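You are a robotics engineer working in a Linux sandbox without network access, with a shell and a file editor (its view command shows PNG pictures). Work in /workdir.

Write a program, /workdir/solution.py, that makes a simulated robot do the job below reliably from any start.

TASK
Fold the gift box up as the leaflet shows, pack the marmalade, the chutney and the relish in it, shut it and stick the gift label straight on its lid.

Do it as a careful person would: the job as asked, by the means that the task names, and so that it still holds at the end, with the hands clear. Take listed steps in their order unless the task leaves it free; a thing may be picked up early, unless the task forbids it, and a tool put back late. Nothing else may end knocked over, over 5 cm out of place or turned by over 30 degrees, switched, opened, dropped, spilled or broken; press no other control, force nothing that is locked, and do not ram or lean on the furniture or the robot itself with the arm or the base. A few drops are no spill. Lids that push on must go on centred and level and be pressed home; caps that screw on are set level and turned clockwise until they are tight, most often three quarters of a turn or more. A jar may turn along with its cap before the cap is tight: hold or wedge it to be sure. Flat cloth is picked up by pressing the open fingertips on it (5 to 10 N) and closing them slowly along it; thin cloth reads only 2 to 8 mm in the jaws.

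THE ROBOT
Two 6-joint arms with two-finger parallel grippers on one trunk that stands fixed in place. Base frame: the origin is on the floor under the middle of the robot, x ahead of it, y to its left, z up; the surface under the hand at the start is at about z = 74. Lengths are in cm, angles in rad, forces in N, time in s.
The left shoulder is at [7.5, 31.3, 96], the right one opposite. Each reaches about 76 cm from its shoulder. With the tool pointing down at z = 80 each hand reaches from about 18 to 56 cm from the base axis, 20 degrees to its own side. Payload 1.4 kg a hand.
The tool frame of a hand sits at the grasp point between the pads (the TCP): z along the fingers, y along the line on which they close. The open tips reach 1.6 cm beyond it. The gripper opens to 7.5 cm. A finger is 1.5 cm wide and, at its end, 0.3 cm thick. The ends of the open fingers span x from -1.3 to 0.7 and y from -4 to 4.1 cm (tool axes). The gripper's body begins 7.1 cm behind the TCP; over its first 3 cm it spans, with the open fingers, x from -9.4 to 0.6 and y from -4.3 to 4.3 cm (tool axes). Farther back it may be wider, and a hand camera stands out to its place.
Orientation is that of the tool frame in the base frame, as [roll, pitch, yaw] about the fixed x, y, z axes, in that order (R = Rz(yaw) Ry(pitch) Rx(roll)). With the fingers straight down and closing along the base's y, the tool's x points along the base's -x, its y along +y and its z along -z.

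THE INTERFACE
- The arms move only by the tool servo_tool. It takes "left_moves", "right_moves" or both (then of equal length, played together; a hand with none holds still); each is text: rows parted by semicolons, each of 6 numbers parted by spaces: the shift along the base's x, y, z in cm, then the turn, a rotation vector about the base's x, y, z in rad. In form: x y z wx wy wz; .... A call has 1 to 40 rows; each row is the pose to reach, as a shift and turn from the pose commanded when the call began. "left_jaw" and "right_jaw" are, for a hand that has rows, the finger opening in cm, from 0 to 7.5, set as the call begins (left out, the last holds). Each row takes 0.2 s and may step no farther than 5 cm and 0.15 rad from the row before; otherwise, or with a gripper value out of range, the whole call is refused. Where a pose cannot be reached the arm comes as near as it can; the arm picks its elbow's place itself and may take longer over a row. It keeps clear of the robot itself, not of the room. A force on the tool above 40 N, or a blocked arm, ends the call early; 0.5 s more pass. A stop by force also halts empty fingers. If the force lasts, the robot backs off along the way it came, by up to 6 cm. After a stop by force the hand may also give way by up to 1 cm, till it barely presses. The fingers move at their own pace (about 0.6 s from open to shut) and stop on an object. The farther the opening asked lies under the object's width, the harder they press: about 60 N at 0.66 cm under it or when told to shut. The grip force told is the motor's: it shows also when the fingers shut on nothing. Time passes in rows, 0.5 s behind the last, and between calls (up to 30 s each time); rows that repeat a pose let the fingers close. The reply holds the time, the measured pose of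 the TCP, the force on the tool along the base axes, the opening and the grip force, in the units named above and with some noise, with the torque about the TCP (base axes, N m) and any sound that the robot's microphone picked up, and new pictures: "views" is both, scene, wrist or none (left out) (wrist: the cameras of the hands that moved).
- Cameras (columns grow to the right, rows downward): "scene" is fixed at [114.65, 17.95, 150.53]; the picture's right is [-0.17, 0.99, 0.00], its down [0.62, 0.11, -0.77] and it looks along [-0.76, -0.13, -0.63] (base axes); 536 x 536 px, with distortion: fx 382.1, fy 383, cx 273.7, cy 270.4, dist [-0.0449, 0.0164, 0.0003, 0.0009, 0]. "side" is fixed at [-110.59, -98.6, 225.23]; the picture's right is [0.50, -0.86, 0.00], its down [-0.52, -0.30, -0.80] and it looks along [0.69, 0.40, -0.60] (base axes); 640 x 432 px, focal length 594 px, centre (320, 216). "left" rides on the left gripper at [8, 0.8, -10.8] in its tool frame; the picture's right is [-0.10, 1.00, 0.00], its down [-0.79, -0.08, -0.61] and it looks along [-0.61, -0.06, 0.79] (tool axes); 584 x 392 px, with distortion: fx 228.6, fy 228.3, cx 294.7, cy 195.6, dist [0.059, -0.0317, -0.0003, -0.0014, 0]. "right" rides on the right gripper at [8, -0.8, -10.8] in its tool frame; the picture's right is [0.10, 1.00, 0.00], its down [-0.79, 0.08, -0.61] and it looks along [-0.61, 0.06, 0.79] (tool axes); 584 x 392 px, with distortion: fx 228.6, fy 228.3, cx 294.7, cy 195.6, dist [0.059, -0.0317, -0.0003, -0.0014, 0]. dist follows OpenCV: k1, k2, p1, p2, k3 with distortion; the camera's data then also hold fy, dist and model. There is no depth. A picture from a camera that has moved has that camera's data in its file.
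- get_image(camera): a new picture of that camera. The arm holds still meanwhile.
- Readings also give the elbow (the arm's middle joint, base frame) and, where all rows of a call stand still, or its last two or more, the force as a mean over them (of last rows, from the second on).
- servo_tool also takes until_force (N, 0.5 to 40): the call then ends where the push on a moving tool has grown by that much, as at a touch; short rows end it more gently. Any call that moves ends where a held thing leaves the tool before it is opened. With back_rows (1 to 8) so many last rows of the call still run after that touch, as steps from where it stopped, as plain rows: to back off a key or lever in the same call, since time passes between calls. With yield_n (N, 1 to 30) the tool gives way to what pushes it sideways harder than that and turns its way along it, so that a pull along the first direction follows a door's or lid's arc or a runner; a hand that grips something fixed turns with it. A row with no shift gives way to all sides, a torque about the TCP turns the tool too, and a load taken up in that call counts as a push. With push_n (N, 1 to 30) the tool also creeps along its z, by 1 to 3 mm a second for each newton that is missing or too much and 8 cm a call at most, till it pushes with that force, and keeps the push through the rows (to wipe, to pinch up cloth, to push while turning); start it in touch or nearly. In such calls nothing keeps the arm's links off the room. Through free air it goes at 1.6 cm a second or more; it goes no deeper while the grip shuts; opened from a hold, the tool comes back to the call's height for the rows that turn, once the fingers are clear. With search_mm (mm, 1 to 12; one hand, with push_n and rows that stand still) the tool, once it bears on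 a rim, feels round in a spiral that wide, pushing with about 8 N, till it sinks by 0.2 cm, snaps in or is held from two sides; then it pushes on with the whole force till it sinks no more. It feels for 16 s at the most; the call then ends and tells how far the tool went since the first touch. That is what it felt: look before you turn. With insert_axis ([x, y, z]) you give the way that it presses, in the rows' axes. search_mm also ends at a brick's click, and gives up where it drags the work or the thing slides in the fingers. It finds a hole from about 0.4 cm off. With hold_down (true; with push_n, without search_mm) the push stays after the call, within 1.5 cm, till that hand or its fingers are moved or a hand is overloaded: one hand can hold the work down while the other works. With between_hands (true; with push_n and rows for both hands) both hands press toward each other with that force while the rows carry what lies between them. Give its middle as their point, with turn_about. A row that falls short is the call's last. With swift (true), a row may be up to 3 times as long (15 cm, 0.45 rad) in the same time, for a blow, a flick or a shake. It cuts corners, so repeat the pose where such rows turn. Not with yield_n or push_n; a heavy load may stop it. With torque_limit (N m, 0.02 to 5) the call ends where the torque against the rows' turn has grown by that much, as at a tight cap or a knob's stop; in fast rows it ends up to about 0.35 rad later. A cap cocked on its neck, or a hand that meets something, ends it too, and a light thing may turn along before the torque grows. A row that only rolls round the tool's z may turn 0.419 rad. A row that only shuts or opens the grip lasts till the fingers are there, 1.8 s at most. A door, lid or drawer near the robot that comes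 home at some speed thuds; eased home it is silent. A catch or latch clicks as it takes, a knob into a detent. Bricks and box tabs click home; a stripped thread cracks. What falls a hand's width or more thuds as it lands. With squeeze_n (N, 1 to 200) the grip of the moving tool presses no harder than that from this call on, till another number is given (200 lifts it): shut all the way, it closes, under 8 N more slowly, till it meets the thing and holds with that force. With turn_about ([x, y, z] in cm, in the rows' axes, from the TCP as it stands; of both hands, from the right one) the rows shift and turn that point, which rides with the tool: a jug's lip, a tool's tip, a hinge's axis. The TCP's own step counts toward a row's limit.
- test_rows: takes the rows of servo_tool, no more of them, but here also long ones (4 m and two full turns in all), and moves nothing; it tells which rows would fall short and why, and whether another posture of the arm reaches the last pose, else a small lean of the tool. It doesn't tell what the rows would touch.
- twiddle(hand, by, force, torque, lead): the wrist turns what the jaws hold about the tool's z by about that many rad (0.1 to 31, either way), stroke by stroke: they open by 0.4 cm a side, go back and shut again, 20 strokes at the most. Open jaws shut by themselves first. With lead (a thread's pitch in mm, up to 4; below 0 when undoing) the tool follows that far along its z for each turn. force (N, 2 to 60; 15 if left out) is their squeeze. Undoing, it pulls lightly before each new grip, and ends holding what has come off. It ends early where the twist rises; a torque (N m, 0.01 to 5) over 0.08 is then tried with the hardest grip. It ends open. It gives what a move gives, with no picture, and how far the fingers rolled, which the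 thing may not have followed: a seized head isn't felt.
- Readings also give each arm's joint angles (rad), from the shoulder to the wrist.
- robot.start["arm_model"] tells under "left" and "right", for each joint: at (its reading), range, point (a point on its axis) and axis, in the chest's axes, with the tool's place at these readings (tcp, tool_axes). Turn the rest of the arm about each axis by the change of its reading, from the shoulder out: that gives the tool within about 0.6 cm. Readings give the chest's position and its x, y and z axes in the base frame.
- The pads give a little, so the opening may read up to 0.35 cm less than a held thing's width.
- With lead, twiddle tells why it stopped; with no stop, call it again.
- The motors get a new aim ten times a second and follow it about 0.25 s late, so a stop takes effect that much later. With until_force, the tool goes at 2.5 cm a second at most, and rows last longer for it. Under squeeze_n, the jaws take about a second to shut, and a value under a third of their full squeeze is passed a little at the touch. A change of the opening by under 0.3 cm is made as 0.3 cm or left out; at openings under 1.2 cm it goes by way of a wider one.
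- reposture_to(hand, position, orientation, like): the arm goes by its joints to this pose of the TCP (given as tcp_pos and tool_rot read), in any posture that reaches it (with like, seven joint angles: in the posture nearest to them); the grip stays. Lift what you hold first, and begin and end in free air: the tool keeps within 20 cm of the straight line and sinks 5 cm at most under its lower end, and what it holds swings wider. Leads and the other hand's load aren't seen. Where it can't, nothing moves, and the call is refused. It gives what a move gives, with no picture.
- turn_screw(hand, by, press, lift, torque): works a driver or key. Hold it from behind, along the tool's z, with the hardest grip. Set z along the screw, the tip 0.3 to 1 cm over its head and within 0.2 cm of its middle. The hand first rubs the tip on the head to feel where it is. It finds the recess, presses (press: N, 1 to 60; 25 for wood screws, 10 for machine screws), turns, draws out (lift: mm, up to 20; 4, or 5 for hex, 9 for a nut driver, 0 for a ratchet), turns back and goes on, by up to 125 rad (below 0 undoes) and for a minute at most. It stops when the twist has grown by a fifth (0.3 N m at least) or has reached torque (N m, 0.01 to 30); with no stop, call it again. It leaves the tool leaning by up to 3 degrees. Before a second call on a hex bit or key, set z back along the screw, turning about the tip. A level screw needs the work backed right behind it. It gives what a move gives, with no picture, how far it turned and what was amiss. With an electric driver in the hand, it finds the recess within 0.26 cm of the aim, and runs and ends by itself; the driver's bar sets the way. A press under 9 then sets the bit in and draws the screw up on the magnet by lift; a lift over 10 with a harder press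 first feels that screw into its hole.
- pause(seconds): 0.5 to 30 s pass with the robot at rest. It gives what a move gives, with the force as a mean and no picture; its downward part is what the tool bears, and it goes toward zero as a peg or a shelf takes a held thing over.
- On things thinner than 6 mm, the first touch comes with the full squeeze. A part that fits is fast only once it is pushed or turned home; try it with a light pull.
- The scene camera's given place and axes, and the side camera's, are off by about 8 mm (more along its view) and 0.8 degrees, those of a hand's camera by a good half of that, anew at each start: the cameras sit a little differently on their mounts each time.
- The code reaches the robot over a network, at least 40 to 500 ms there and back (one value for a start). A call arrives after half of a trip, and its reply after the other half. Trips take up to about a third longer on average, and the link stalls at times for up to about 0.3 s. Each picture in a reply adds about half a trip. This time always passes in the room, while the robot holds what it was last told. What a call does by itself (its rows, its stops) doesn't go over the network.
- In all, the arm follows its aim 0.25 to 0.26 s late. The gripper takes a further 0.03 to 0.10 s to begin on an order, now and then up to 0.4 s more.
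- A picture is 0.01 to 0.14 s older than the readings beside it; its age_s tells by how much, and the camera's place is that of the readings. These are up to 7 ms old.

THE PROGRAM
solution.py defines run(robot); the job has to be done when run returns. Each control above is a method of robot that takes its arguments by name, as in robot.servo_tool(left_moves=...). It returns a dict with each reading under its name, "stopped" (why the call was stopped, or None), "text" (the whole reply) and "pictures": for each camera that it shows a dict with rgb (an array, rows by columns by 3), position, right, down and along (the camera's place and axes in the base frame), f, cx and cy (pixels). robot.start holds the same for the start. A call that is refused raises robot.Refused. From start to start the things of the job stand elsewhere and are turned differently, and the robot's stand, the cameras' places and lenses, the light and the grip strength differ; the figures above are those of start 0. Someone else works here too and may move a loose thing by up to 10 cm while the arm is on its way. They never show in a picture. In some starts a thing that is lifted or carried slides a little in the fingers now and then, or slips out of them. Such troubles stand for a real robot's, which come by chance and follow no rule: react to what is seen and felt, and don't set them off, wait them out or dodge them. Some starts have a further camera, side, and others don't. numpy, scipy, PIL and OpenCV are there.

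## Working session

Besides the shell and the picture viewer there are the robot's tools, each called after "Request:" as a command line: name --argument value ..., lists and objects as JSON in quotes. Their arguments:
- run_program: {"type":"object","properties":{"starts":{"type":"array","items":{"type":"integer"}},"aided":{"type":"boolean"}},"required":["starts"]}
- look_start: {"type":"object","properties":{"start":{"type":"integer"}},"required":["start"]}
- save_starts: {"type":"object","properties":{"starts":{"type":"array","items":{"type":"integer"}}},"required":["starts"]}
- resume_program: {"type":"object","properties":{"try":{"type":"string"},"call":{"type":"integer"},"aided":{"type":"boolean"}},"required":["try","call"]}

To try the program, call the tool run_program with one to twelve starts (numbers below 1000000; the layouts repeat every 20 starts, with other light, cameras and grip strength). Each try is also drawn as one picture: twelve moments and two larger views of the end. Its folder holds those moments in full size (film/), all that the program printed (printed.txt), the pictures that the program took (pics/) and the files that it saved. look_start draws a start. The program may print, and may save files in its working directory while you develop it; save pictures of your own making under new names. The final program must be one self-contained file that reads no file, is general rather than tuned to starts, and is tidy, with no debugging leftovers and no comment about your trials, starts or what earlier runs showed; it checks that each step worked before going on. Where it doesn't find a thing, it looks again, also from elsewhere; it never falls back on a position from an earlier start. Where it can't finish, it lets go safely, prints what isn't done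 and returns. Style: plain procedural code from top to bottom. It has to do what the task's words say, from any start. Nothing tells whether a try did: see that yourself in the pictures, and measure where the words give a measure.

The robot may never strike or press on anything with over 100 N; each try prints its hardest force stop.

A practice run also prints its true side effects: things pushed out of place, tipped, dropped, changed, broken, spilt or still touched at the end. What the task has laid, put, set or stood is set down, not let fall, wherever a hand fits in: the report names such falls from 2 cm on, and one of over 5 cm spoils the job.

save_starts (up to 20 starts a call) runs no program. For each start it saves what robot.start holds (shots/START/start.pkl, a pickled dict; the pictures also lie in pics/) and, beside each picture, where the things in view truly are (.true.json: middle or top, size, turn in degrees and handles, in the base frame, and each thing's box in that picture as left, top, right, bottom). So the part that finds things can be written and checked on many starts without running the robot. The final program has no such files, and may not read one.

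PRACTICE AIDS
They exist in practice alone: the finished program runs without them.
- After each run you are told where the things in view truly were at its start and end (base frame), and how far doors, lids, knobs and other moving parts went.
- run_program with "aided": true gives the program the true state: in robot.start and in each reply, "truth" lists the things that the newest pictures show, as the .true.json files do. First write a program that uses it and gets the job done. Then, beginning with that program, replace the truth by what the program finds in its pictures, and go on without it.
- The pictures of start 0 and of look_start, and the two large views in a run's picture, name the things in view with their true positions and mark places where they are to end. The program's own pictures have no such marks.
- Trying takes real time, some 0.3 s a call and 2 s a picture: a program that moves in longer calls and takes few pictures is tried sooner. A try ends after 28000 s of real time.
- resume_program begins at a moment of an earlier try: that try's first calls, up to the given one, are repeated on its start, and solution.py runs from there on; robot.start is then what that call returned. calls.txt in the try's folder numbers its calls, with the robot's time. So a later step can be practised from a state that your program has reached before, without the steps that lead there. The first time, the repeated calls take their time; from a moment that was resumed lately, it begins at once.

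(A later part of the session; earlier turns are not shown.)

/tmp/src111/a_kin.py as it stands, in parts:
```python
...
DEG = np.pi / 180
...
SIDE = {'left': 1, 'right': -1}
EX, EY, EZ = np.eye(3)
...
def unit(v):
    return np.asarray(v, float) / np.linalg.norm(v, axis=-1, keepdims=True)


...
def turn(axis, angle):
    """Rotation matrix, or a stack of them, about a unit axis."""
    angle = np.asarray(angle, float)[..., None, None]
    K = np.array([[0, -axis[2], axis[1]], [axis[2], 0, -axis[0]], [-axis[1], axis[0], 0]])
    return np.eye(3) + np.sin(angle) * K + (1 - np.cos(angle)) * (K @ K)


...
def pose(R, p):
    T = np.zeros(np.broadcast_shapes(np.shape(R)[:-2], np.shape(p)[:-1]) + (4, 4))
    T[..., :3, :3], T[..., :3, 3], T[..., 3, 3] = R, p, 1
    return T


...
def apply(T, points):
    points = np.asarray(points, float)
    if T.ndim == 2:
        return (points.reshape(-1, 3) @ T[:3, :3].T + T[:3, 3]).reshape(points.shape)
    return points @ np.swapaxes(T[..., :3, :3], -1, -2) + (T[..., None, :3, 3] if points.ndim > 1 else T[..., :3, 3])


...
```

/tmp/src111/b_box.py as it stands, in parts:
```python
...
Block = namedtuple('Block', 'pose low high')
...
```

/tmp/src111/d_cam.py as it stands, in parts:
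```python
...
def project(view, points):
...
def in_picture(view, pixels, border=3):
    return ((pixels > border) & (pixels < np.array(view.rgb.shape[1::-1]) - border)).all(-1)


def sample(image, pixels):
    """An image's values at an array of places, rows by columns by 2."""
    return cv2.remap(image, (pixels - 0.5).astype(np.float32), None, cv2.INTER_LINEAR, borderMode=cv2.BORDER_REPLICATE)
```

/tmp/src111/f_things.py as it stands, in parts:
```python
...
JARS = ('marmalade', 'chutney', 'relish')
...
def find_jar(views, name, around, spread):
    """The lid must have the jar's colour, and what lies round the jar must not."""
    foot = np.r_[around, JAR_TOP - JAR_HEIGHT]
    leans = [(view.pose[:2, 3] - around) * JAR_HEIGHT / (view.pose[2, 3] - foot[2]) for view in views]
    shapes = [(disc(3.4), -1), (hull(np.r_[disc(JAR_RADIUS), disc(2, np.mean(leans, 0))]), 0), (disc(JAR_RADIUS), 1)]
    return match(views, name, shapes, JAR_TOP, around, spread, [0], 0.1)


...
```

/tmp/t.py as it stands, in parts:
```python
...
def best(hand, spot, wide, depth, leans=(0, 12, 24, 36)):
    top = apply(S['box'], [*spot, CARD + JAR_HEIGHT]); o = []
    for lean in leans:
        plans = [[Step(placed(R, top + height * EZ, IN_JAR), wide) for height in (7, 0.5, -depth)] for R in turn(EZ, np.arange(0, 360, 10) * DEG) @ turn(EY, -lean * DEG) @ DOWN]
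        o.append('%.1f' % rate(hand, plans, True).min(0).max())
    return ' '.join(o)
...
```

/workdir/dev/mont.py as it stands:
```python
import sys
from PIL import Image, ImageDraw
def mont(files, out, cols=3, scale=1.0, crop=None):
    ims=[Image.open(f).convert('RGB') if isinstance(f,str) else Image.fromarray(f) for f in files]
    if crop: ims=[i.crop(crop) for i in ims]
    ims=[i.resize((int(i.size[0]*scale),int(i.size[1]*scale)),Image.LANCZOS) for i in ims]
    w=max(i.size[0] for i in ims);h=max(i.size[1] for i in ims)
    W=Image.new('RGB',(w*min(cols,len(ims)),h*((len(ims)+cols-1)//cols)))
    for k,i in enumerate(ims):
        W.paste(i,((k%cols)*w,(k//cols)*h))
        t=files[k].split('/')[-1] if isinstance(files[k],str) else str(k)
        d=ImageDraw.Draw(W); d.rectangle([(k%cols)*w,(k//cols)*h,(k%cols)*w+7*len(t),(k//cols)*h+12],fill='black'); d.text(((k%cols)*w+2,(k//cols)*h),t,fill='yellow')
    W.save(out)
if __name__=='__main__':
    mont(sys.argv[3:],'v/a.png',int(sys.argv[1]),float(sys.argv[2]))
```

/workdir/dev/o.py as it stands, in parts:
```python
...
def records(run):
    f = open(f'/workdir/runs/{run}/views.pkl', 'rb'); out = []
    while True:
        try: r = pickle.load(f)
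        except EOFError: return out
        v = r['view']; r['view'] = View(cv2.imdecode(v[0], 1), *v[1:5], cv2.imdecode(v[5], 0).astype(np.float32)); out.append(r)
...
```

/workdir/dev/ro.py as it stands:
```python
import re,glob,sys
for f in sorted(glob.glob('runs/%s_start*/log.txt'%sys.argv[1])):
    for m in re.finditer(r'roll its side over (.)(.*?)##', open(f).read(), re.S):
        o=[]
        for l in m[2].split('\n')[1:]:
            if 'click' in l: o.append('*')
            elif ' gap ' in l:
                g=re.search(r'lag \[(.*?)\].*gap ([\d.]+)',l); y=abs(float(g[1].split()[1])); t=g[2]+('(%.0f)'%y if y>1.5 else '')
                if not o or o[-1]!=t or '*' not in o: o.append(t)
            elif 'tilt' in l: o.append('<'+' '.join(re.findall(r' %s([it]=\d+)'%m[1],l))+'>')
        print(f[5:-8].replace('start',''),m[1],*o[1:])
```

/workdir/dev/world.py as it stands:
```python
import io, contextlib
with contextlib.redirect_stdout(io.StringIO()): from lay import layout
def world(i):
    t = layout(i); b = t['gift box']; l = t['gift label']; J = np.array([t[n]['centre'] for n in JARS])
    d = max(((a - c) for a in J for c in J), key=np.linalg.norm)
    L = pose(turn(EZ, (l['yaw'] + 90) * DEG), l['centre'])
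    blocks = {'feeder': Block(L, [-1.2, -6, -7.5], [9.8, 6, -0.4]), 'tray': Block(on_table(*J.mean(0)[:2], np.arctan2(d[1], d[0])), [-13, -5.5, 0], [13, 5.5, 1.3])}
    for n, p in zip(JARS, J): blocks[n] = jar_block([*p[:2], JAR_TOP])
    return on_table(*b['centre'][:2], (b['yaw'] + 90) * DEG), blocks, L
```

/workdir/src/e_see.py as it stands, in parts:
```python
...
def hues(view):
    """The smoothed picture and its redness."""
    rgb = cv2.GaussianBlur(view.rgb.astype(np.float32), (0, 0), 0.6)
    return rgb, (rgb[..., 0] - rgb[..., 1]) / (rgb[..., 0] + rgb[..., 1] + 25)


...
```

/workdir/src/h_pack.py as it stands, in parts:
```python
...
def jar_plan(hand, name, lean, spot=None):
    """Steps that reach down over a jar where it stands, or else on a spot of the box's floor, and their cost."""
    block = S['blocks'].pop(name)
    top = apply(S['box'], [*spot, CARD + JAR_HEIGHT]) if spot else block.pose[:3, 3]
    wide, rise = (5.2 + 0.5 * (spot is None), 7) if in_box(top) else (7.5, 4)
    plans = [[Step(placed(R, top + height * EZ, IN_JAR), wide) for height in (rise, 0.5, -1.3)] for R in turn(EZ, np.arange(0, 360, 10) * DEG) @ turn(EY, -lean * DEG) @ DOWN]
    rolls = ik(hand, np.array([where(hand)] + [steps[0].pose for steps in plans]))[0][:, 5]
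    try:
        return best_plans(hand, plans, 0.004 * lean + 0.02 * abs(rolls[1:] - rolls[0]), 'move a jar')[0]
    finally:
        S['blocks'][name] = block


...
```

View /workdir/v/a.png

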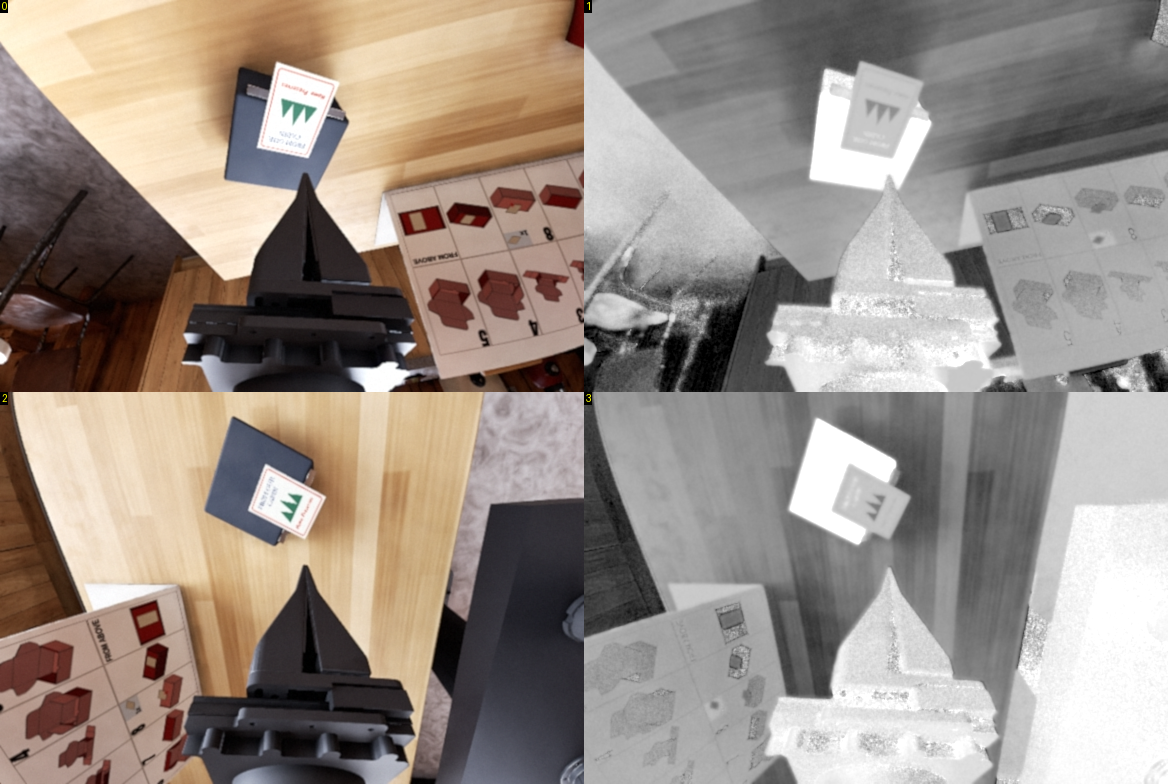

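```bash
cd /workdir && cat > /tmp/l3.py <<'E'
exec(open('dev/o.py').read())
import os
crops=[]
for d in sorted(glob.glob('runs/111_*')+glob.glob('runs/108_*')):
    R=[r for r in records(os.path.basename(d)) if r['view'].name in SIDE]
    t=next(r['truth']['gift label'] for r in R if 'gift label' in r['truth']); lab=pose(turn(EZ,(t['yaw']+90)*DEG),t['centre'])
    P=apply(lab,np.mgrid[-3.6:3.7:.4,-2.4:2.5:.4,0:1].reshape(3,-1).T); out=[]
    for r in R:
        v=r['view']; uv=project(v,P); dist=np.linalg.norm(v.pose[:3,3]-lab[:3,3])
        if dist<45 and v.pose[2,3]>95 and in_picture(v,uv).all() and sample(v.clear,uv[None]).min()>.9:
            rgb,red=hues(v); rr,g,b=np.moveaxis(rgb,-1,0); pale=(b+10)/(g+10); m=(red>0.03)&(red<0.15)&(g>130)
            c=sample(rgb,uv[None])[0]; c=np.median(c[c[:,1]>np.percentile(c[:,1],70)],0)
            out.append((np.median(pale[m]),(c[2]+10)/(c[1]+10),c[1],dist,v))
    if not out: continue
    a=np.array([o[:4] for o in out]); print(d[5:],len(a),'table',np.percentile(a[:,0],[0,50,100]),'label',np.percentile(a[:,1],[0,50,100]),'g',np.percentile(a[:,2],[0,100]).round(), 'diff',np.percentile(a[:,1]-a[:,0],[0,100]))
    v=out[a[:,3].argmin()][4]; G=apply(lab,np.dstack([*np.mgrid[6:-6:-.1,5:-5:-.1],np.zeros((120,100))])); crops.append(sample(v.rgb,project(v,G)))
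mont(crops,'v/a.png',8,1)
E
OMP_NUM_THREADS=1 python3 /tmp/l3.py
```

```text
108_start3 1 table [0.74 0.74 0.74] label [0.95 0.95 0.95] g [229. 229.] diff [0.21 0.21]
108_start6 1 table [0.71 0.71 0.71] label [1. 1. 1.] g [255. 255.] diff [0.29 0.29]
108_start9 2 table [0.71 0.75 0.79] label [0.98 0.99 1.  ] g [239. 255.] diff [0.21 0.27]
111_start20 6 table [0.74 0.74 0.75] label [0.99 0.99 1.  ] g [239. 255.] diff [0.25 0.26]
111_start21 23 table [0.82 0.85 0.87] label [0.99 0.99 1.  ] g [218. 255.] diff [0.13 0.18]
111_start22 4 table [0.74 0.74 0.74] label [0.95 0.96 1.  ] g [232. 255.] diff [0.21 0.26]
111_start23 3 table [0.69 0.69 0.7 ] label [1. 1. 1.] g [255. 255.] diff [0.3  0.31]
111_start31 1 table [0.81 0.81 0.81] label [0.97 0.97 0.97] g [249. 249.] diff [0.16 0.16]
111_start33 3 table [0.76 0.76 0.76] label [0.99 1.   1.  ] g [255. 255.] diff [0.23 0.24]
```

View /workdir/v/a.png

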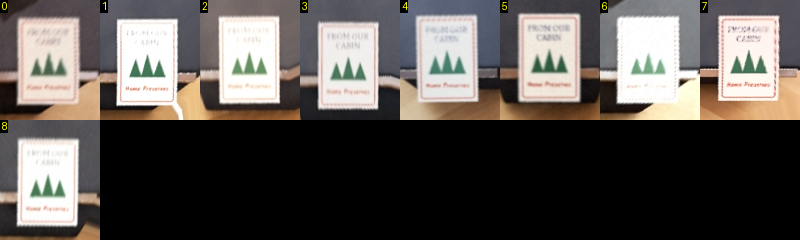

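```bash
cd /workdir && ./lg 111 24 150 | tail -32; cat dev/tr.py; cat dev/t5.py | head -30
```

```text
892 labelled -0.08113879 [-2.17 -3.81 6.62] 1.5
892 no room: the right hand has no room to lay the label
892 ## 1685s move [40 0 16] c0.8 n0
896 glance 0.40 [-0.15 -0.02] [-0.15 -0.01]
898 slide at [-0.43 6.68 6.31] lag [-0.16 -0.39 0.38] rot [-0. -0. -0.] F [2. 3. 10.] gap 0.0 40.2
898 slide at [3.43 -6.46 6.84] lag [1.1 0.47 -0.13] rot [1. -3. 0.] F [-4. -6. 18.] gap 0.0 39.6
906 ## > q0.55 40 0 10 (-0.1 0.1 -6) TRUE lid=92 rw=100
906 labelled -0.08113879 [-2.17 -3.81 6.62] 1.5000000000000002
906 no room: the right hand has no room to lay the label
906 ## 1705s move [40 0 16] c0.8 n0
910 glance 0.42 [-0.15 -0.04] [-0.08 -0.02]
912 slide at [-0.45 6.69 6.33] lag [-0.18 -0.41 0.37] rot [-0. 0. -0.] F [4. 2. 9.] gap 0.0 39.7
912 slide at [3.66 -6.66 6.85] lag [0.84 0.66 -0.14] rot [1. -2. 1.] F [-6. -6. 16.] gap 0.0 39.6
920 ## > q0.54 40 0 10 (-0.1 0.1 -6) TRUE lid=92 rw=100
920 labelled -0.07338523 [-2.18 -3.81 6.62] 17.999999999999996
920 no room: the right hand has no room to lay the label
920 ## 1723s move [40 0 16] c0.8 n0
924 glance 0.40 [-0.1 -0.06] [-0.08 0.06]
926 slide at [-0.54 6.55 6.26] lag [-0.08 -0.29 0.44] rot [-1. -0. -0.] F [2. 2. 10.] gap 0.0 39.5
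926 slide at [3.64 -6.32 6.84] lag [0.82 0.28 -0.12] rot [0. -2. 0.] F [-5. -3. 15.] gap 0.0 39.4
934 ## > q0.54 40 0 10 (-0.1 0.1 -6) TRUE lid=92 rw=100
934 labelled -0.07338523 [-2.18 -3.81 6.62] 18.000000000000004
934 no room: the right hand has no room to lay the label
934 ## 1742s move [40 0 16] c0.8 n0
938 glance 0.42 [-0.12 -0.19] [-0.4 -0.15]
940 slide at [3.04 6.42 6.54] lag [-0.14 0.26 0.15] rot [0. 1. -0.] F [4. -1. 11.] gap 0.0 39.8
940 slide at [3.3 -6.55 6.9 ] lag [1.12 0.48 -0.21] rot [1. -3. -0.] F [-5. -4. 14.] gap 0.0 39.6
948 ## > q0.55 40 0 10 (-0.1 0.1 -6) TRUE lid=92 rw=100
948 labelled -0.06584848 [-2.18 -3.8 6.62] 18.0
948 no room: the right hand has no room to lay the label
948 ## 1762s move [40 0 16] c0.8 n0
948 {'reposture_to': (104, 207), 'servo_tool': (477, 4528), 'left': (88, 124), 'right': (90, 138), 'scene': (120, 216), 'side': (69, 103)}
# tracker test: python3 dev/tr.py run... 
import sys, time; sys.path.insert(0, '/workdir')
exec(open('dev/o.py').read())
def state_of(box, folds): return np.array([*box[:2, 3], heading(box) / DEG] + [folds[n] for n in NAMES[1:]], float)
def cases(run):
    last = None
    for g in surveys(run):
        T = {}
        for r in g: T.update(r['truth'])
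        if 'gift box' not in T or T['gift box']['tilt'] > 3: continue
        tf = true_folds(-1, T)
        st0, tr = state_of(g[0]['box'], g[0]['folds']), state_of(true_box(T), {**dict.fromkeys(NAMES, np.nan), **tf})
        S['folds'] = dict(g[0]['folds'])
        for h in SIDE: S[h] = dict(clicked=roll(h) > 170 and tf.get(h + ' outer', 90) > 85)
        if not any(l.startswith('%d ## ' % g[-1]['call']) or l.startswith('%d ##  ' % g[-1]['call']) for l in open('runs/%s/log.txt' % run)): continue
        g[0]['guesses'] = [st0] + ([] if last is None else [last]); last = np.where(np.isnan(tr), st0, tr)
        for k, n in enumerate(STATE):
            if st0[k] == 90: last[k] = 90
        yield g, st0, tr
def draw(g, st):
    S['box'] = on_table(st[0], st[1], st[2] * DEG); S['folds'] = dict(zip(NAMES, [0, *st[3:]]))
    return [around(r['view'], S['box'], overlay(r['view'], 2), 2, size=(480, 330)) for r in g]
if __name__ == '__main__':
    E = []; Q = []; K = []; t = time.process_time(); tt = 0
    for run in sys.argv[1:]:
        for g, st0, tr in cases(run.replace('_', '_start')):
            t = time.process_time(); st, q = fit_card([r["view"] for r in g], g[0]['guesses']); tt += time.process_time() - t; e = st - tr
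            for sd in SIDE: a, b = STATE.index(sd + ' top'), STATE.index(sd + ' inner'); e[b] += e[a]; e[a] /= 5
            E.append(e); Q.append(q); K.append(sum(map(locked, SIDE)) + (st0[3] > 30))
            bad = [k for k in range(19) if not fast(STATE[k]) and abs(e[k]) > (.5 if k < 2 else 2 if k == 2 else 14)]
            if bad: print(run[4:], g[-1]['call'], len(g), 'q%.2f' % q, ' '.join('%s=%.0f(t %.0f, e %.0f)' % (short(STATE[k]), st[k], tr[k], st0[k]) for k in bad[:3]))
    E, Q, K = map(np.array, (E, Q, K)); print('cpu %.2f' % (tt / len(E)))
    for k in range(4): print(k, (K == k).sum(), np.percentile(Q[K == k], [0, 10, 50, 90]), np.sqrt((E[K == k, :3] ** 2).mean(0)))
exec(open('dev/o.py').read()); exec(open('dev/world.py').read())
import os, time
if not os.path.exists('dev/cv.pkl'): pickle.dump({i: calibrated(i) for i in (0,2,4,12,15,19)}, open('dev/cv.pkl', 'wb'))
CV = pickle.load(open('dev/cv.pkl', 'rb')); ims = []
def err(T, f, W, m=360): d = inv(W) @ T; return '%4.1f %4.1f %4.1f (%.2f)' % (*d[:2, 3], (heading(d) / DEG + m / 2) % m - m / 2, f)
for i in range(20):
    vs = start_views(i); B, blocks, L = world(i); S['box'] = B
    if i in CV: vs = [View(*v) for t, v in CV[i] if t in (None, 'fixed')]; by = {t: View(*v) for t, v in CV[i]}
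    else: vs = [v._replace(pose=B @ g[0]) for v in vs for g in [sight_blank(v)] if g]
    T, f = find_leaflet(vs); tr = find_tray(vs); fd = find_feeder(vs)
    js = [find_jar(vs, n, tr[0][:2, 3], 14) for n in JARS]
    print('%2d' % i, 'leaf %.1f %5.1f %3.0f (%.2f)' % (*T[:2, 3], heading(T) / DEG, f), 'tray', err(*tr, blocks['tray'].pose, 180), 'feed', err(*fd, L), *['%.1f(%.2f)' % (np.linalg.norm((j[0] - blocks[n].pose)[:2, 3]), j[1]) for n, j in zip(JARS, js)])
    if i in CV: print('     label', err(*find_label([by['label']], fd[0]), L), *[err(*find_jar([by['jars']], n, j[0][:2, 3], 12), blocks[n].pose) for n, j in zip(JARS, js)])
    v = next(v for v in vs if v.name == 'side'); im = v.rgb.copy(); wire(im, v, apply(T @ pose(turn(EY, 25 * DEG), ZERO), [[0, -21, 0], [0, 21, 0], [0, 21, 29.7], [0, -21, 29.7]]))
    c = project(v, T[:3, 3] + [5, 0, 12]).astype(int); ims.append(np.array(Image.fromarray(im).crop((c[0] - 130, c[1] - 110, c[0] + 130, c[1] + 110))))
mont(ims, 'v/a.png', 7, .7)
```

```bash
cd /workdir && cat > /tmp/l4.py <<'E'
exec(open('dev/o.py').read())
import os
crops=[]
for d in sorted(glob.glob('runs/111_*')):
    R=[r for r in records(os.path.basename(d)) if r['view'].name in SIDE]
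    T=Block(*R[-1]['blocks']['leaflet']).pose
    zz,yy=np.mgrid[20:-1:-.08,-4:-24:-.08]; G=apply(T,np.dstack([0*zz,yy,zz])); best=None
    for r in R[12:]:
        v=r['view']; uv=project(v,G[40:-30:20,60:-30:20]); dist=np.linalg.norm(v.pose[:3,3]-G[130,130])
        if in_picture(v,uv).all() and sample(v.clear,uv).min()>.9:
            area=cv2.contourArea(np.float32([uv[0,0],uv[0,-1],uv[-1,-1],uv[-1,0]]))
            if best is None or area>best[0]: best=(area,v)
    if best: crops.append(sample(best[1].rgb,project(best[1],G)))
mont(crops,'v/a.png',4,1)
E
OMP_NUM_THREADS=1 python3 /tmp/l4.py
```

```text
(no output)
```

View /workdir/v/a.png

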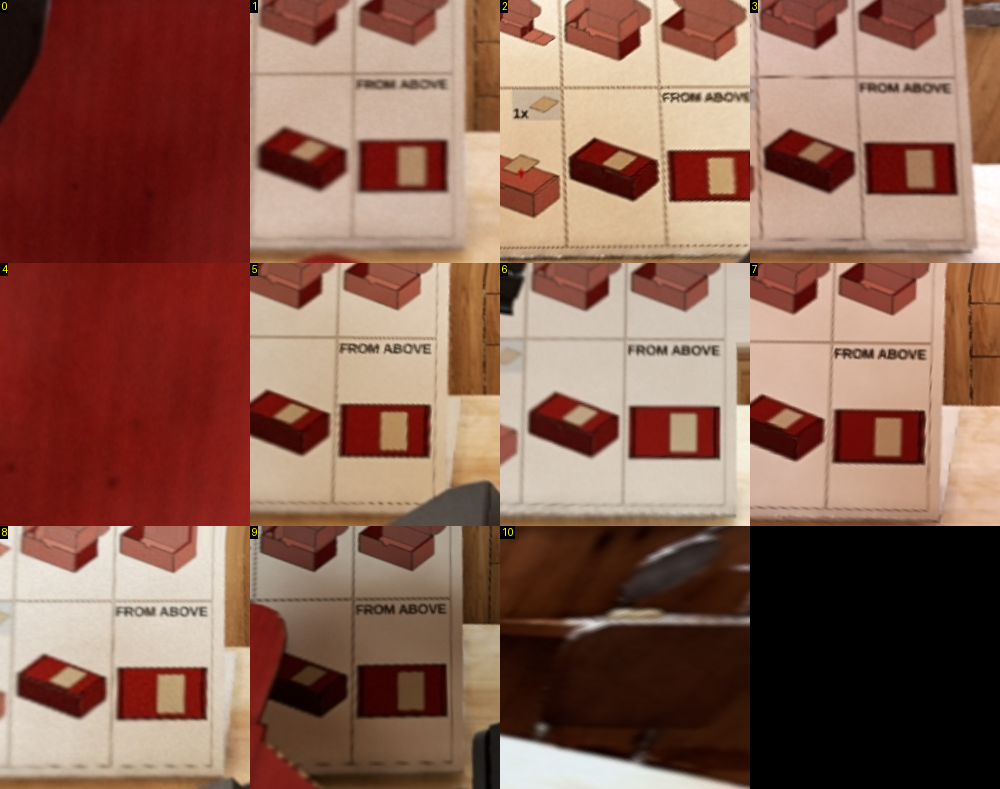

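```bash
cd /workdir && for k in 21 24 25 27 31 33 34 39 22 30; do echo "== $k"; ./lg 111 $k 120 | grep -B1 -E "^[0-9]+ jar \[" | grep -v '^--' | sed -E 's/move a jar//; s/\([-0-9. ]+z/z/' | paste - - | head -5; done | cut -c1-130
```

```text
== 21
521  l 0.75 z+6+3-6 x-6-3-6)	523 jar [0.5 0.3 0. ] 0.74110055 [0.1 0.1]
542  l 0.71 z+5+1-8 x-7-2-5)	544 jar [-0.4 0.5 0. ] 0.43366632 [-0.7 0.4]
562  r 0.72 z+2+5-7 x-3-6-6)	565 jar [-0.2 -0.1 0. ] 0.9087441 [-0.4 -0.2]
== 24
616  l 0.75 z+1+6-6 x-1-6-6)	618 jar [-1. -0.5 0. ] 0.6954304 [-0.8 -0.8]
636  l 0.72 z+1+3-8 x-3-8-4)	638 jar [-0.5 0.1 0. ] 0.88052064 [-0.4 -0.3]
656  l 0.72 z+2+5-7 x-3-6-6)	658 jar [-0.8 -0.1 0. ] 0.8840679 [-0.7 -0.3]
== 25
407  l 0.75 z+2+6-6 x-2-6-6)	409 jar [-0.6 0.2 0. ] 0.7032036 [-0.3 -0.9]
428  l 0.85 z+0+0-9 x-6-6+0)	430 jar [-0.4 0.8 0. ] 0.87417257 [0. -0.4]
449  l 0.75 z+4+5-6 x-4-5-6)	451 jar [-0.6 0.3 0. ] 0.88256484 [-0.5 -0.7]
== 27
464  l 0.75 z+5-3-6 x-5+3-6)	466 jar [-1.7 1.1 0. ] 0.54774624 [-1.5 0.6]
468  l 0.75 z+6+3-6 x-6-3-6)	470 jar [-1.8 -1. 0. ] 0.21046384 [-1.7 -1. ]
472  l 0.75 z+6+3-6 x-6-3-6)	474 jar [-0.8 -0.8 0. ] 0.19403875 [-0.8 -0.7]
483  l 0.75 z+6-2-6 x-6+2-6)	485 jar [-2. 0.2 0. ] 0.4417758 [-1.9 0.4]
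487  l 0.69 z+6-2-6 x-6+2-6)	489 jar [-1.8 0.4 0. ] 0.49089056 [-1.7 0.5]
== 31
511  l 0.72 z+4+4-7 x-5-5-6)	513 jar [-0.8 -0.1 0. ] 0.7288642 [-0.4 -0.5]
532  l 0.72 z+3-2-8 x-6+5-4)	534 jar [-0.5 0.8 0. ] 0.88041747 [-0.3 0.2]
552  l 0.72 z+3+5-7 x-4-6-6)	554 jar [-0.5 0. 0. ] 0.8780459 [-0.5 -0.7]
== 33
545  l 0.75 z+6-1-6 x-6+1-6)	547 jar [-3. 0.4 0. ] 0.39672425 [-2.7 0.4]
549  l 0.75 z+2-6-6 x-2+6-6)	551 jar [0. 0.4 0. ] 0.48782614 [-0.1 0.4]
570  l 0.72 z+2-3-8 x-5+6-4)	572 jar [-0.3 0.2 0. ] 0.7949858 [-0.4 0.3]
591  l 0.55 z+2-5-7 x-2+7-6)	593 jar [0. 0.2 0. ] 0.89585525 [-0.2 0.7]
== 34
582  l 0.75 z-0-6-6 x+0+6-6)	584 jar [-0.4 0.3 0. ] 0.68856704 [0. 0.1]
603  l 0.72 z+4+1-8 x-8-1-4)	605 jar [-1.1 0.5 0. ] 0.87822735 [-0.6 0. ]
607  l 0.72 z+3+2-8 x-7-4-4)	609 jar [-0.7 -0.3 0. ] 0.8771512 [-0.7 -0.2]
628  l 0.75 z+6+2-6 x-6-2-6)	630 jar [-1.4 -0.3 0. ] 0.8544108 [-1.4 -0.4]
632  l 0.75 z+6-2-6 x-6+2-6)	634 jar [-1.1 0.6 0. ] 0.8561775 [-1.2 0.6]
== 39
478  l 0.75 z-1+6-6 x+1-6-6)	480 jar [0.1 -0.3 0. ] 0.60594296 [0.4 -0.5]
499  l 0.72 z+3+2-8 x-7-4-4)	501 jar [-0.4 0.7 0. ] 0.87942374 [-0.2 -0.4]
520  l 0.72 z+5+1-7 x-7-1-6)	522 jar [-0.2 0.4 0. ] 0.88695955 [-0.2 -0.3]
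== 22
== 30
426  l 0.75 z+3-6-6 x-3+6-6)	428 jar [0.1 0. 0. ] 0.7209043 [0.1 -0.4]
447  l 0.71 z+2-4-8 x-4+7-5)	449 jar [-0.1 0.4 0. ] 0.89347696 [-0.1 -0. ]
468  l 0.72 z+5-3-7 x-6+4-6)	470 jar [-0.5 0.2 0. ] 0.8895297 [-0.4 0.2]
```

```bash
cd /workdir && cat > /tmp/j1.py <<'E'
exec(open('dev/o.py').read())
import os
for k in (27,33,34,24,25):
    R=[r for r in records('111_start%d'%k) if r['view'].name in SIDE and r['note'] and r['call']>300]
    n=m=0
    for r in R:
        v=r['view']
        if r['tag']=='look_at' and n<5:
            n+=1; out=[]
            for j in JARS:
                if j in r['truth']:
                    t=np.array(r['truth'][j]['centre'][:2])
                    if np.linalg.norm(t-v.pose[:2,3])<20:
                        T,f=find_jar([v],j,t+[.5,.3],4); out+=[j[0],T[:2,3]-t,'%.2f'%f,'d%.0f'%np.linalg.norm(t-v.pose[:2,3])]
            print(k,r['call'],v.name[0],*out)
        if r['tag']=='reach_for_jar' and m<4:
            m+=1; j=r['note'][0].split()[-1]
            if j in r['truth']:
                t=np.array(r['truth'][j]['centre'][:2]); a=unit(t-v.pose[:2,3]); b=a[::-1]*[1,-1]
                print('   hover',j[0],np.array([find_jar([v],j,t+d,.7)[1] for d in (0*a,3*a,-3*a,2.5*b,-2.5*b,5*a,-5*a)]))
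E
OMP_NUM_THREADS=1 python3 /tmp/j1.py
```

```text
   hover m [0.47 0.12 0.48 0.2  0.09 0.01 0.1 ]
27 468 l m [0.1 0. ] 0.92 d6 c [0.2 0.1] 0.81 d6 r [0.1 0.2] 0.67 d12
   hover m [ 0.16  0.07  0.19  0.1   0.08  0.11 -0.04]
27 472 l m [-0.   0.1] 0.92 d8 c [0.1 0.2] 0.85 d0 r [0.2 0.3] 0.89 d8
   hover m [ 0.19  0.05  0.1   0.1   0.06  0.07 -0.05]
27 476 l m [0.1 0.2] 0.91 d8 c [0.1 0.2] 0.85 d1 r [0.3 0.4] 0.89 d8
   hover m [ 0.35  0.05  0.43  0.29 -0.02 -0.02  0.14]
27 487 l m [0.1 0.1] 0.91 d7 c [0.2 0.1] 0.80 d6 r [0.2 0.2] 0.56 d13
27 491 l m [0.3 0. ] 0.92 d7 c [0.3 0. ] 0.80 d6 r [0.3 0.2] 0.58 d13
   hover m [ 0.27  0.25  0.4  -0.08  0.15  0.13  0.28]
33 549 l m [-0.1  0. ] 0.91 d5 c [-0.1  0.1] 0.88 d9 r [-0.2  0.3] 0.90 d16
   hover m [0.49 0.22 0.29 0.13 0.13 0.52 0.12]
   hover c [ 0.8   0.24  0.3   0.31  0.14 -0.02 -0.04]
   hover r [ 0.9   0.19  0.5   0.2   0.21 -0.04  0.22]
   hover m [0.69 0.31 0.31 0.15 0.11 0.11 0.11]
   hover c [ 0.88  0.2   0.29  0.15  0.21 -0.03 -0.05]
34 607 l c [0.  0.1] 0.85 d4 r [ 0.  -0.1] 0.82 d12
   hover c [ 0.87  0.19  0.36  0.18  0.28 -0.02 -0.04]
   hover r [ 0.7   0.05  0.64  0.18  0.18 -0.03  0.27]
34 632 l r [-0.1  0. ] 0.91 d5
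34 636 l r [ 0.  -0.1] 0.91 d5
34 640 l r [-0.1 -0.1] 0.91 d5
34 651 l r [-0.3  0. ] 0.90 d5
   hover m [ 0.68  0.09  0.33  0.22  0.23 -0.03 -0.12]
   hover c [ 0.88  0.27  0.4   0.24  0.25 -0.01  0.03]
   hover r [ 0.88  0.22  0.51  0.2   0.3  -0.03  0.21]
   hover m [0.68 0.17 0.37 0.13 0.16 0.23 0.06]
   hover c [ 0.87  0.24  0.19  0.31  0.13 -0.02  0.03]
   hover r [ 0.88  0.2   0.56  0.25  0.23 -0.03  0.22]
```

```bash
cd /workdir && for k in 20 33; do echo "== $k"; ./lg 111 $k 190 | grep -A12 -m1 "raise_back"; done; echo; ./lg 111 20 170 | grep "##\|no room" | tail -12; for d in runs/111_* runs/108_*; do grep -h "grip at" $d/log.txt | sed -E 's/ +/ /g' | cut -c1-110; done
```

```text
== 20
166 ## 340s raise_back r 
166 raise the tuck r 0.67 (27.5 -4.9 0.5 z-0+3-8 x-0-8-3)
166 hold l 0.58 (3.6 1.0 0.4 z+4-0-8 x-2-9-1)
170 glance 0.62 [-0.26 0.03] [-0.18 -0.39]
175 grip at [24.79 -0.62 7.18] lag [-1.64 0.25 -2. ] rot [-0. 4. 1.] F [-4. -6. 6.] gap 0.26 59.8
175 hold l 0.55 (-2.0 14.4 0.4 z+0-4-8 x-8-4+2)
181 glance 0.51 [0.84 -0.5 ]
185 ## 395s TROUBLE a move ended early: stopped in row 40 (right hand): the held thing left the tool; the commanded pose is now the measured one
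194 ## > q0.61 31 -5 -14 (-1.1 0.2 1) back=27(-0) tuck=41(15)
194 no room: the right hand has no room to fold the back
201 ## > q0.68 31 -5 -14 (-0.1 0.0 -0) 
201 no room: the right hand has no room to fold the back
208 ## > q0.67 31 -5 -14 (-0.0 -0.0 0) 
== 33
212 ## 356s raise_back r 
212 raise the tuck r 0.67 (27.4 -5.0 0.9 z-1+5-7 x-1-8-5)
212 hold l 0.61 (0.1 0.9 0.4 z+2-3-8 x-7-5-0)
216 glance 0.65 [-0.07 -0.01] [-0.4 -0.18]
221 grip at [24.42 -0.15 7.21] lag [-1.26 -0.22 -2.04] rot [-1. 3. 0.] F [-4. -4. 4.] gap 0.2 59.9
221 hold l 0.55 (-2.0 14.4 0.4 z+1-4-8 x-7-5+2)
227 glance 0.47 [-0.04 0.1 ]
231 ## 402s TROUBLE a move ended early: stopped in row 37 (right hand): the held thing left the tool; the commanded pose is now the measured one
240 ## > q0.45 34 -11 -20 (-0.0 -0.1 0) front=108(75) lfe=18(-0) li=23(13) rfe=12(-0) tuck=42(16) TRUE rfe=-1 front=74 li=14 lfe=-1 tilt 22
240 ## 411s raise_back r 
240 raise the tuck r 2.20 (26.1 -2.5 2.7 z-1+5-7 x-1-8-5)
240 hold l 0.51 (0.0 0.8 0.4 z+1-6-7 x-9+1-2)
244 glance 0.34 [-0.05 0.02] [-0.13 -0.01]

148 ## 302s pinch_up r tuck
166 ## > q0.64 32 -6 -15 (-0.1 0.1 -0) 
166 ## 340s raise_back r 
185 ## 395s TROUBLE a move ended early: stopped in row 40 (right hand): the held thing left the tool; the commanded pose is now the measured one
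194 ## > q0.61 31 -5 -14 (-1.1 0.2 1) back=27(-0) tuck=41(15)
194 no room: the right hand has no room to fold the back
201 ## > q0.68 31 -5 -14 (-0.1 0.0 -0) 
201 no room: the right hand has no room to fold the back
208 ## > q0.67 31 -5 -14 (-0.0 -0.0 0) 
208 no room: the right hand has no room to fold the back
215 ## > q0.66 31 -5 -14 (0.0 -0.0 0) 
215 no room: the right hand has no room to fold the back
175 grip at [24.79 -0.62 7.18] lag [-1.64 0.25 -2. ] rot [-0. 4. 1.] F [-4. -6. 6.] gap 0.26 59.8
243 grip at [22.82 0.48 5.6 ] lag [ 0.3 -0.11 -0.35] rot [-0. -0. 1.] F [-4. 8. 1.] gap 0.2 58.4
202 grip at [22.84 -3.07 5.54] lag [ 0.3 -0.3 -0.34] rot [-1. -0. -0.] F [-4. -5. 1.] gap 0.19 59.4
458 grip at [22.88 -0.18 5.78] lag [ 0.25 0.13 -0.5 ] rot [ 0. -0. 0.] F [-4. -6. 2.] gap 0.2 56.1
128 grip at [23.06 -0.43 6.84] lag [ 0.08 0.06 -1.64] rot [-2. -1. 1.] F [-4. -4. 6.] gap 0.2 56.1
162 grip at [23.08 0.21 5.77] lag [ 0.08 0.16 -0.63] rot [1. 0. 0.] F [-5. 4. 1.] gap 0.2 52.9
134 grip at [23.16 -0.08 7.07] lag [-0.01 -0.29 -1.9 ] rot [-2. -0. -0.] F [-7. -5. 5.] gap 0.2 54.3
181 grip at [23.07 0.15 6.84] lag [ 0.07 0.22 -1.64] rot [ 1. -0. 0.] F [-7. 5. 4.] gap 0.19 60.5
250 grip at [22.73 -0.45 5.7 ] lag [ 0.41 0.08 -0.5 ] rot [-0. -1. -0.] F [-4. -4. 2.] gap 0.2 58.1
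221 grip at [24.42 -0.15 7.21] lag [-1.26 -0.22 -2.04] rot [-1. 3. 0.] F [-4. -4. 4.] gap 0.2 59.9
249 grip at [20.73 -3.6 6.75] lag [ 2.42 0.24 -1.57] rot [-2. -7. 1.] F [-7. -7. 8.] gap 1.36 47.7
196 grip at [22.78 -0.03 5.52] lag [ 0.37 -0.33 -0.37] rot [-1. -1. -0.] F [-6. -2. 2.] gap 0.21 53.3
210 grip at [23. 0.56 5.62] lag [ 0.15 -0.19 -0.48] rot [-0. -0. 1.] F [-4. 5. 2.] gap 0.2 59.9
191 grip at [22.96 -3.3 5.67] lag [ 0.16 -0.07 -0.41] rot [ 0. 0. -0.] F [-5. -4. 0.] gap 0.19 60.4
234 grip at [22.96 0.07 6.36] lag [ 0.21 0.3 -1.24] rot [ 1. -0. 0.] F [-6. 5. 2.] gap 0.2 60.0
129 grip at [23.37 -5.8 5.85] lag [-0.24 -0.07 -0.65] rot [-1. 1. -0.] F [-3. -3. 2.] gap 0.2 59.7
153 grip at [22.97 -0.64 5.67] lag [ 0.14 0.28 -0.39] rot [ 0. -0. -0.] F [-4. -3. 0.] gap 0.21 60.2
166 grip at [22.73 0.38 5.86] lag [ 0.4 -0.1 -0.63] rot [-0. -1. 0.] F [-6. -3. 1.] gap 0.21 49.9
154 grip at [23.2 -0.2 6.62] lag [-0.05 -0.17 -1.45] rot [-2. -1. -0.] F [-7. -5. 4.] gap 0.19 56.5
244 grip at [23. 5.7 6.57] lag [ 0.13 0.16 -1.36] rot [ 1. -1. 0.] F [-7. 5. 3.] gap 0.18 60.2
205 grip at [22.2 -0.21 5.38] lag [ 0.95 -0.16 -0.22] rot [-0. -2. -0.] F [-6. -3. 1.] gap 0.0 43.6
186 grip at [23.05 0.2 5.49] lag [ 0.11 0.16 -0.33] rot [ 1. -0. 1.] F [-5. 6. 2.] gap 0.2 53.3
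173 grip at [22.88 -0.31 5.82] lag [ 0.25 -0.06 -0.62] rot [-0. -0. -1.] F [-5. -6. 1.] gap 0.2 56.1
152 grip at [23.1 -0.34 6.97] lag [ 0.05 -0.03 -1.78] rot [-1. -1. 0.] F [-6. -6. 6.] gap 0.2 55.0
211 grip at [22.91 0.05 6.29] lag [ 0.23 0.32 -1.09] rot [1. 0. 1.] F [-6. 6. 2.] gap 0.2 55.8
193 grip at [22.9 5.54 6.62] lag [ 0.24 0.33 -1.41] rot [ 1. -0. 0.] F [-6. 6. 4.] gap 0.18 60.8
```

```bash
cd /workdir && python3 dev/ro.py 111 | cut -c1-170; ./lg 111 23 200 | grep "##\|no room" | sed -n '18,50p'
```

```text
111_21 r <i=57 t=68> 0.85 1.3 0.89 * 1.27 <i=97 t=83>
111_21 l <i=42 t=90> 1.76 1.36 1.15 0.92(2) * 1.12(4) <i=100 t=80>
111_22 r <i=34 t=96> 1.86 1.58 1.44 1.47 1.44 * 1.42 <i=99 t=70>
111_23 l <i=68 t=65> 0.85 1.38 0.84 1.17 1.5 1.27 0.79 1.22 1.51 1.4 0.84 1.22 1.51 1.27 0.84 1.23 1.51 1.51 <i=115 t=65>
111_23 l <i=94> 0.81 1.43 0.85 1.22 1.53 1.24 0.84 1.26 1.54 1.4 0.85 * 1.3 <i=93 t=87>
111_24 r <i=65 t=57> 0.87 1.4 0.87 1.24 1.51 1.26 0.82 1.29 1.54 1.32 0.82 1.27 1.53 1.44 0.84 1.27 1.47 1.47 <i=111 t=69>
111_24 r <i=109 t=21> 0.82 1.43 0.79 1.19 1.33 1.4 0.82 1.27 1.54 1.38 0.82 1.27 1.51 1.51 0.79 1.22 * 1.44 <i=100 t=80>
111_24 l <i=44 t=89> 1.92 1.48 1.29 0.94(2) * 1.54(2) <i=87 t=93>
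111_25 r <i=36 t=98> 1.88 1.57 1.4 * 1.23 <i=100 t=80>
111_25 l <i=36 t=93> 1.88 1.54 1.43 1.43(3) * 1.54(5) <i=96 t=84>
111_27 l <i=33 t=94> 1.7 1.51 1.4 1.58 1.9 1.24 0.88 * 1.26 <i=90 t=90>
111_27 r <i=44 t=88> 1.86 1.46 1.25 0.95(3) * 1.38(5) <i=91 t=90>
111_30 l <i=55 t=66> 0.86 1.37 0.86 * 1.25 <i=86 t=94>
111_30 r <i=39 t=91> 1.78 1.51 1.42 1.39(3) 1.32(5) * 1.37 <i=106 t=70>
111_31 r <i=111 t=17> 1.22 1.09 1.0 1.17 1.46 1.39 0.85 1.19 1.38 1.36 0.82 1.28 1.53 1.38 0.82 1.28 * 1.55 <i=100 t=80>
111_31 l <i=44 t=89> 1.89 1.5 1.33 0.94(3) * 1.33(5) <i=96 t=85>
111_33 l <i=58 t=67> 0.85 1.27 0.85 1.22 * 1.44 <i=101 t=80>
111_33 r <i=37 t=97> 1.83 1.45 1.24 0.93(3) * 1.3(5) <i=91 t=89>
111_34 l <i=70 t=61> 0.84 1.5 0.84 1.16 1.48 1.39 0.84 1.2 * 1.54 <i=100 t=80>
111_34 r <i=37 t=99> 1.99 1.5 1.35 0.97(3) * 1.37(5) <i=94 t=86>
111_39 l <i=39 t=87> 1.75 1.6 1.49 1.66 2.0 1.42 0.88 * 1.22 <i=91 t=89>
111_39 r <i=31 t=98> 1.8 1.6 1.37 1.3(3) * 1.4(4) <i=99 t=82>
179 ## 286s move [32 -6 -32] c0.8 n0
193 ## > q0.68 31 -6 -29 (-0.6 -0.3 3) 
193 ## 309s pinch_up l front
211 ## > q0.68 31 -6 -29 (0.2 -0.1 -0) front=-0(13)
211 ## 336s pinch_up l front
229 ## > q0.68 32 -6 -29 (0.3 -0.1 -0) front=0(13)
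229 ## 362s pinch_up l front
247 ## > q0.69 31 -6 -29 (-0.2 -0.1 0) front=0(14)
247 ## 389s pinch_up l front
265 ## > q0.69 32 -6 -30 (0.3 -0.1 -1) front=0(13)
265 ## 420s pinch_up r front
284 ## > q0.71 32 -6 -30 (-0.1 0.0 0) front=3(14)
284 ## 455s pinch_up r front
303 ## > q0.69 31 -6 -29 (-0.2 0.0 0) 
303 ## 488s sweep_over l front
329 ## > q0.70 31 -6 -29 (-0.0 -0.0 0) front=74(78)
329 ## 530s pinch_up r tuck
336 ## 539s TROUBLE a move ended early: stopped in row 8 (right hand): the force on the tool passed its limit at 40 N (the readings are from after the stop); the commanded pose is now the measured one
344 ## > q0.69 30 -6 -32 (-1.9 -0.3 -2) 
344 ## 545s pinch_up r tuck
362 ## > q0.72 30 -6 -32 (0.1 -0.0 0) tuck=4(14)
362 ## 576s pinch_up r tuck
380 ## > q0.71 30 -6 -32 (-0.0 -0.0 0) tuck=0(15)
380 ## 602s pinch_up r tuck
398 ## > q0.73 30 -6 -32 (0.1 0.0 -0) tuck=4(14)
398 no room: a step fails again and again
398 ## 633s move [36 0 -40] c0.8 n1
412 ## > q0.70 36 -0 -39 (0.1 -0.5 1) 
412 ## 652s pinch_up r tuck
430 ## > q0.71 36 -0 -39 (-0.0 0.0 0) tuck=3(16)
430 ## 680s pinch_up r tuck
449 ## > q0.71 36 -0 -39 (0.0 0.0 0) 
449 ## 711s raise_back r 
```

```bash
cd /workdir && ./lg 111 23 200 | grep "##\|no room" | sed -n '51,80p' | sed 's/a move ended early: stopped in//; s/(the readings.*//' ; ./lg 111 22 200 | grep "##\|no room" | tail -24 | cut -c1-150
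```

```text
480 ## > q0.63 36 -0 -39 (-0.1 -0.1 -0) tuck=-4(-16)
480 ## 781s fold_ear l lfe
500 ## > q0.63 36 -0 -39 (0.1 0.2 -0) front=62(73) lfe=89(83)
500 no room: the right hand has no room to fold the right back ear
500 ## 819s move [42 0 -24] c0.8 n1
514 ## > q0.62 42 -0 -24 (0.2 -0.2 -0) back=64(68)
514 ## 847s fold_ear r rfe
534 ## > q0.63 42 -1 -23 (0.2 -0.1 1) front=58(62) rfe=90(83)
534 ## 886s fold_ear r rbe
554 ## > q0.64 42 -1 -23 (-0.0 -0.0 0) back=50(65)
554 no room: the left hand has no room to fold the left back ear
554 ## 934s move [32 -18 -32] c0.1 n29
569 ## > q0.69 33 -16 -26 (0.0 2.2 6) back=57(50) rfe=71(90)
569 ## 995s fold_ear l lbe
589 ## > q0.70 33 -16 -28 (0.3 0.0 -1) back=48(57) lbe=17(83)
589 ## 1036s fold_ear l lbe
609 ## > q0.65 33 -16 -28 (-0.0 -0.0 0) 
609 no room: the right hand has no room to raise its side
609 ## 1068s move [42 -12 -24] c0.8 n3
623 ## > q0.66 42 -12 -25 (0.2 0.0 -1) back=55(49)
623 ## 1090s raise_side l 
646 ## > q0.67 42 -12 -25 (0.0 0.1 0) li=18(12)
646 no room: the right hand has no room to hold the walls up
646 ## 1136s move [40 -6 0] c0.8 n0
660 ## > q0.68 41 -6 -6 (0.6 -0.2 -6) lfe=77(91)
660 ## 1159s close_side l 
687 ## > q0.65 41 -7 -7 (0.2 -0.3 -1) lbe=88(84) lfe=87(77) rbe=86(90)
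729 ## > q0.55 41 -6 -8 (0.2 0.3 -1) back=67(92) front=75(90) lbe=103(88) li=64(90) lo=49(90) lt=47(90) TRUE lbe=84
729 ## 1288s close_side l 
747 ## > q0.56 41 -6 -9 (0.3 -0.2 -1) lbe=90(103) rbe=81(90)
505 ## 959s TROUBLE the wall is not in the hand
515 ## > q0.47 46 3 -6 (-0.0 -0.0 0) TRUE ri=44
515 no room: the left hand has no room to raise its side
515 ## 968s move [42 -15 -24] c0.8 n5
521 ## 982s TROUBLE the wall is not in the hand
531 ## > q0.48 46 3 -5 (-0.1 -0.0 0) TRUE ri=44
531 no room: the left hand has no room to raise its side
531 ## 991s move [42 -9 -32] c0.8 n5
537 ## 1005s TROUBLE the wall is not in the hand
547 ## > q0.46 45 3 -5 (-0.0 -0.0 0) TRUE ri=44
547 no room: the left hand has no room to raise its side
547 ## 1014s move [42 -9 -32] c0.8 n5
553 ## 1027s TROUBLE the wall is not in the hand
563 ## > q0.46 45 3 -5 (-0.1 -0.0 0) TRUE ri=44
563 no room: the left hand has no room to raise its side
563 ## 1036s move [42 -9 -32] c0.8 n5
569 ## 1049s TROUBLE the wall is not in the hand
579 ## > q0.47 45 3 -4 (-0.1 -0.3 1) lw=-4(-0) TRUE ri=44
579 no room: the left hand has no room to raise its side
579 ## 1058s move [42 -15 -24] c0.8 n5
585 ## 1072s TROUBLE the wall is not in the hand
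595 ## > q0.47 45 3 -4 (-0.1 -0.2 0) TRUE ri=44
595 no room: the left hand has no room to raise its side
595 ## 1081s move [42 -15 -24] c0.8 n5
```

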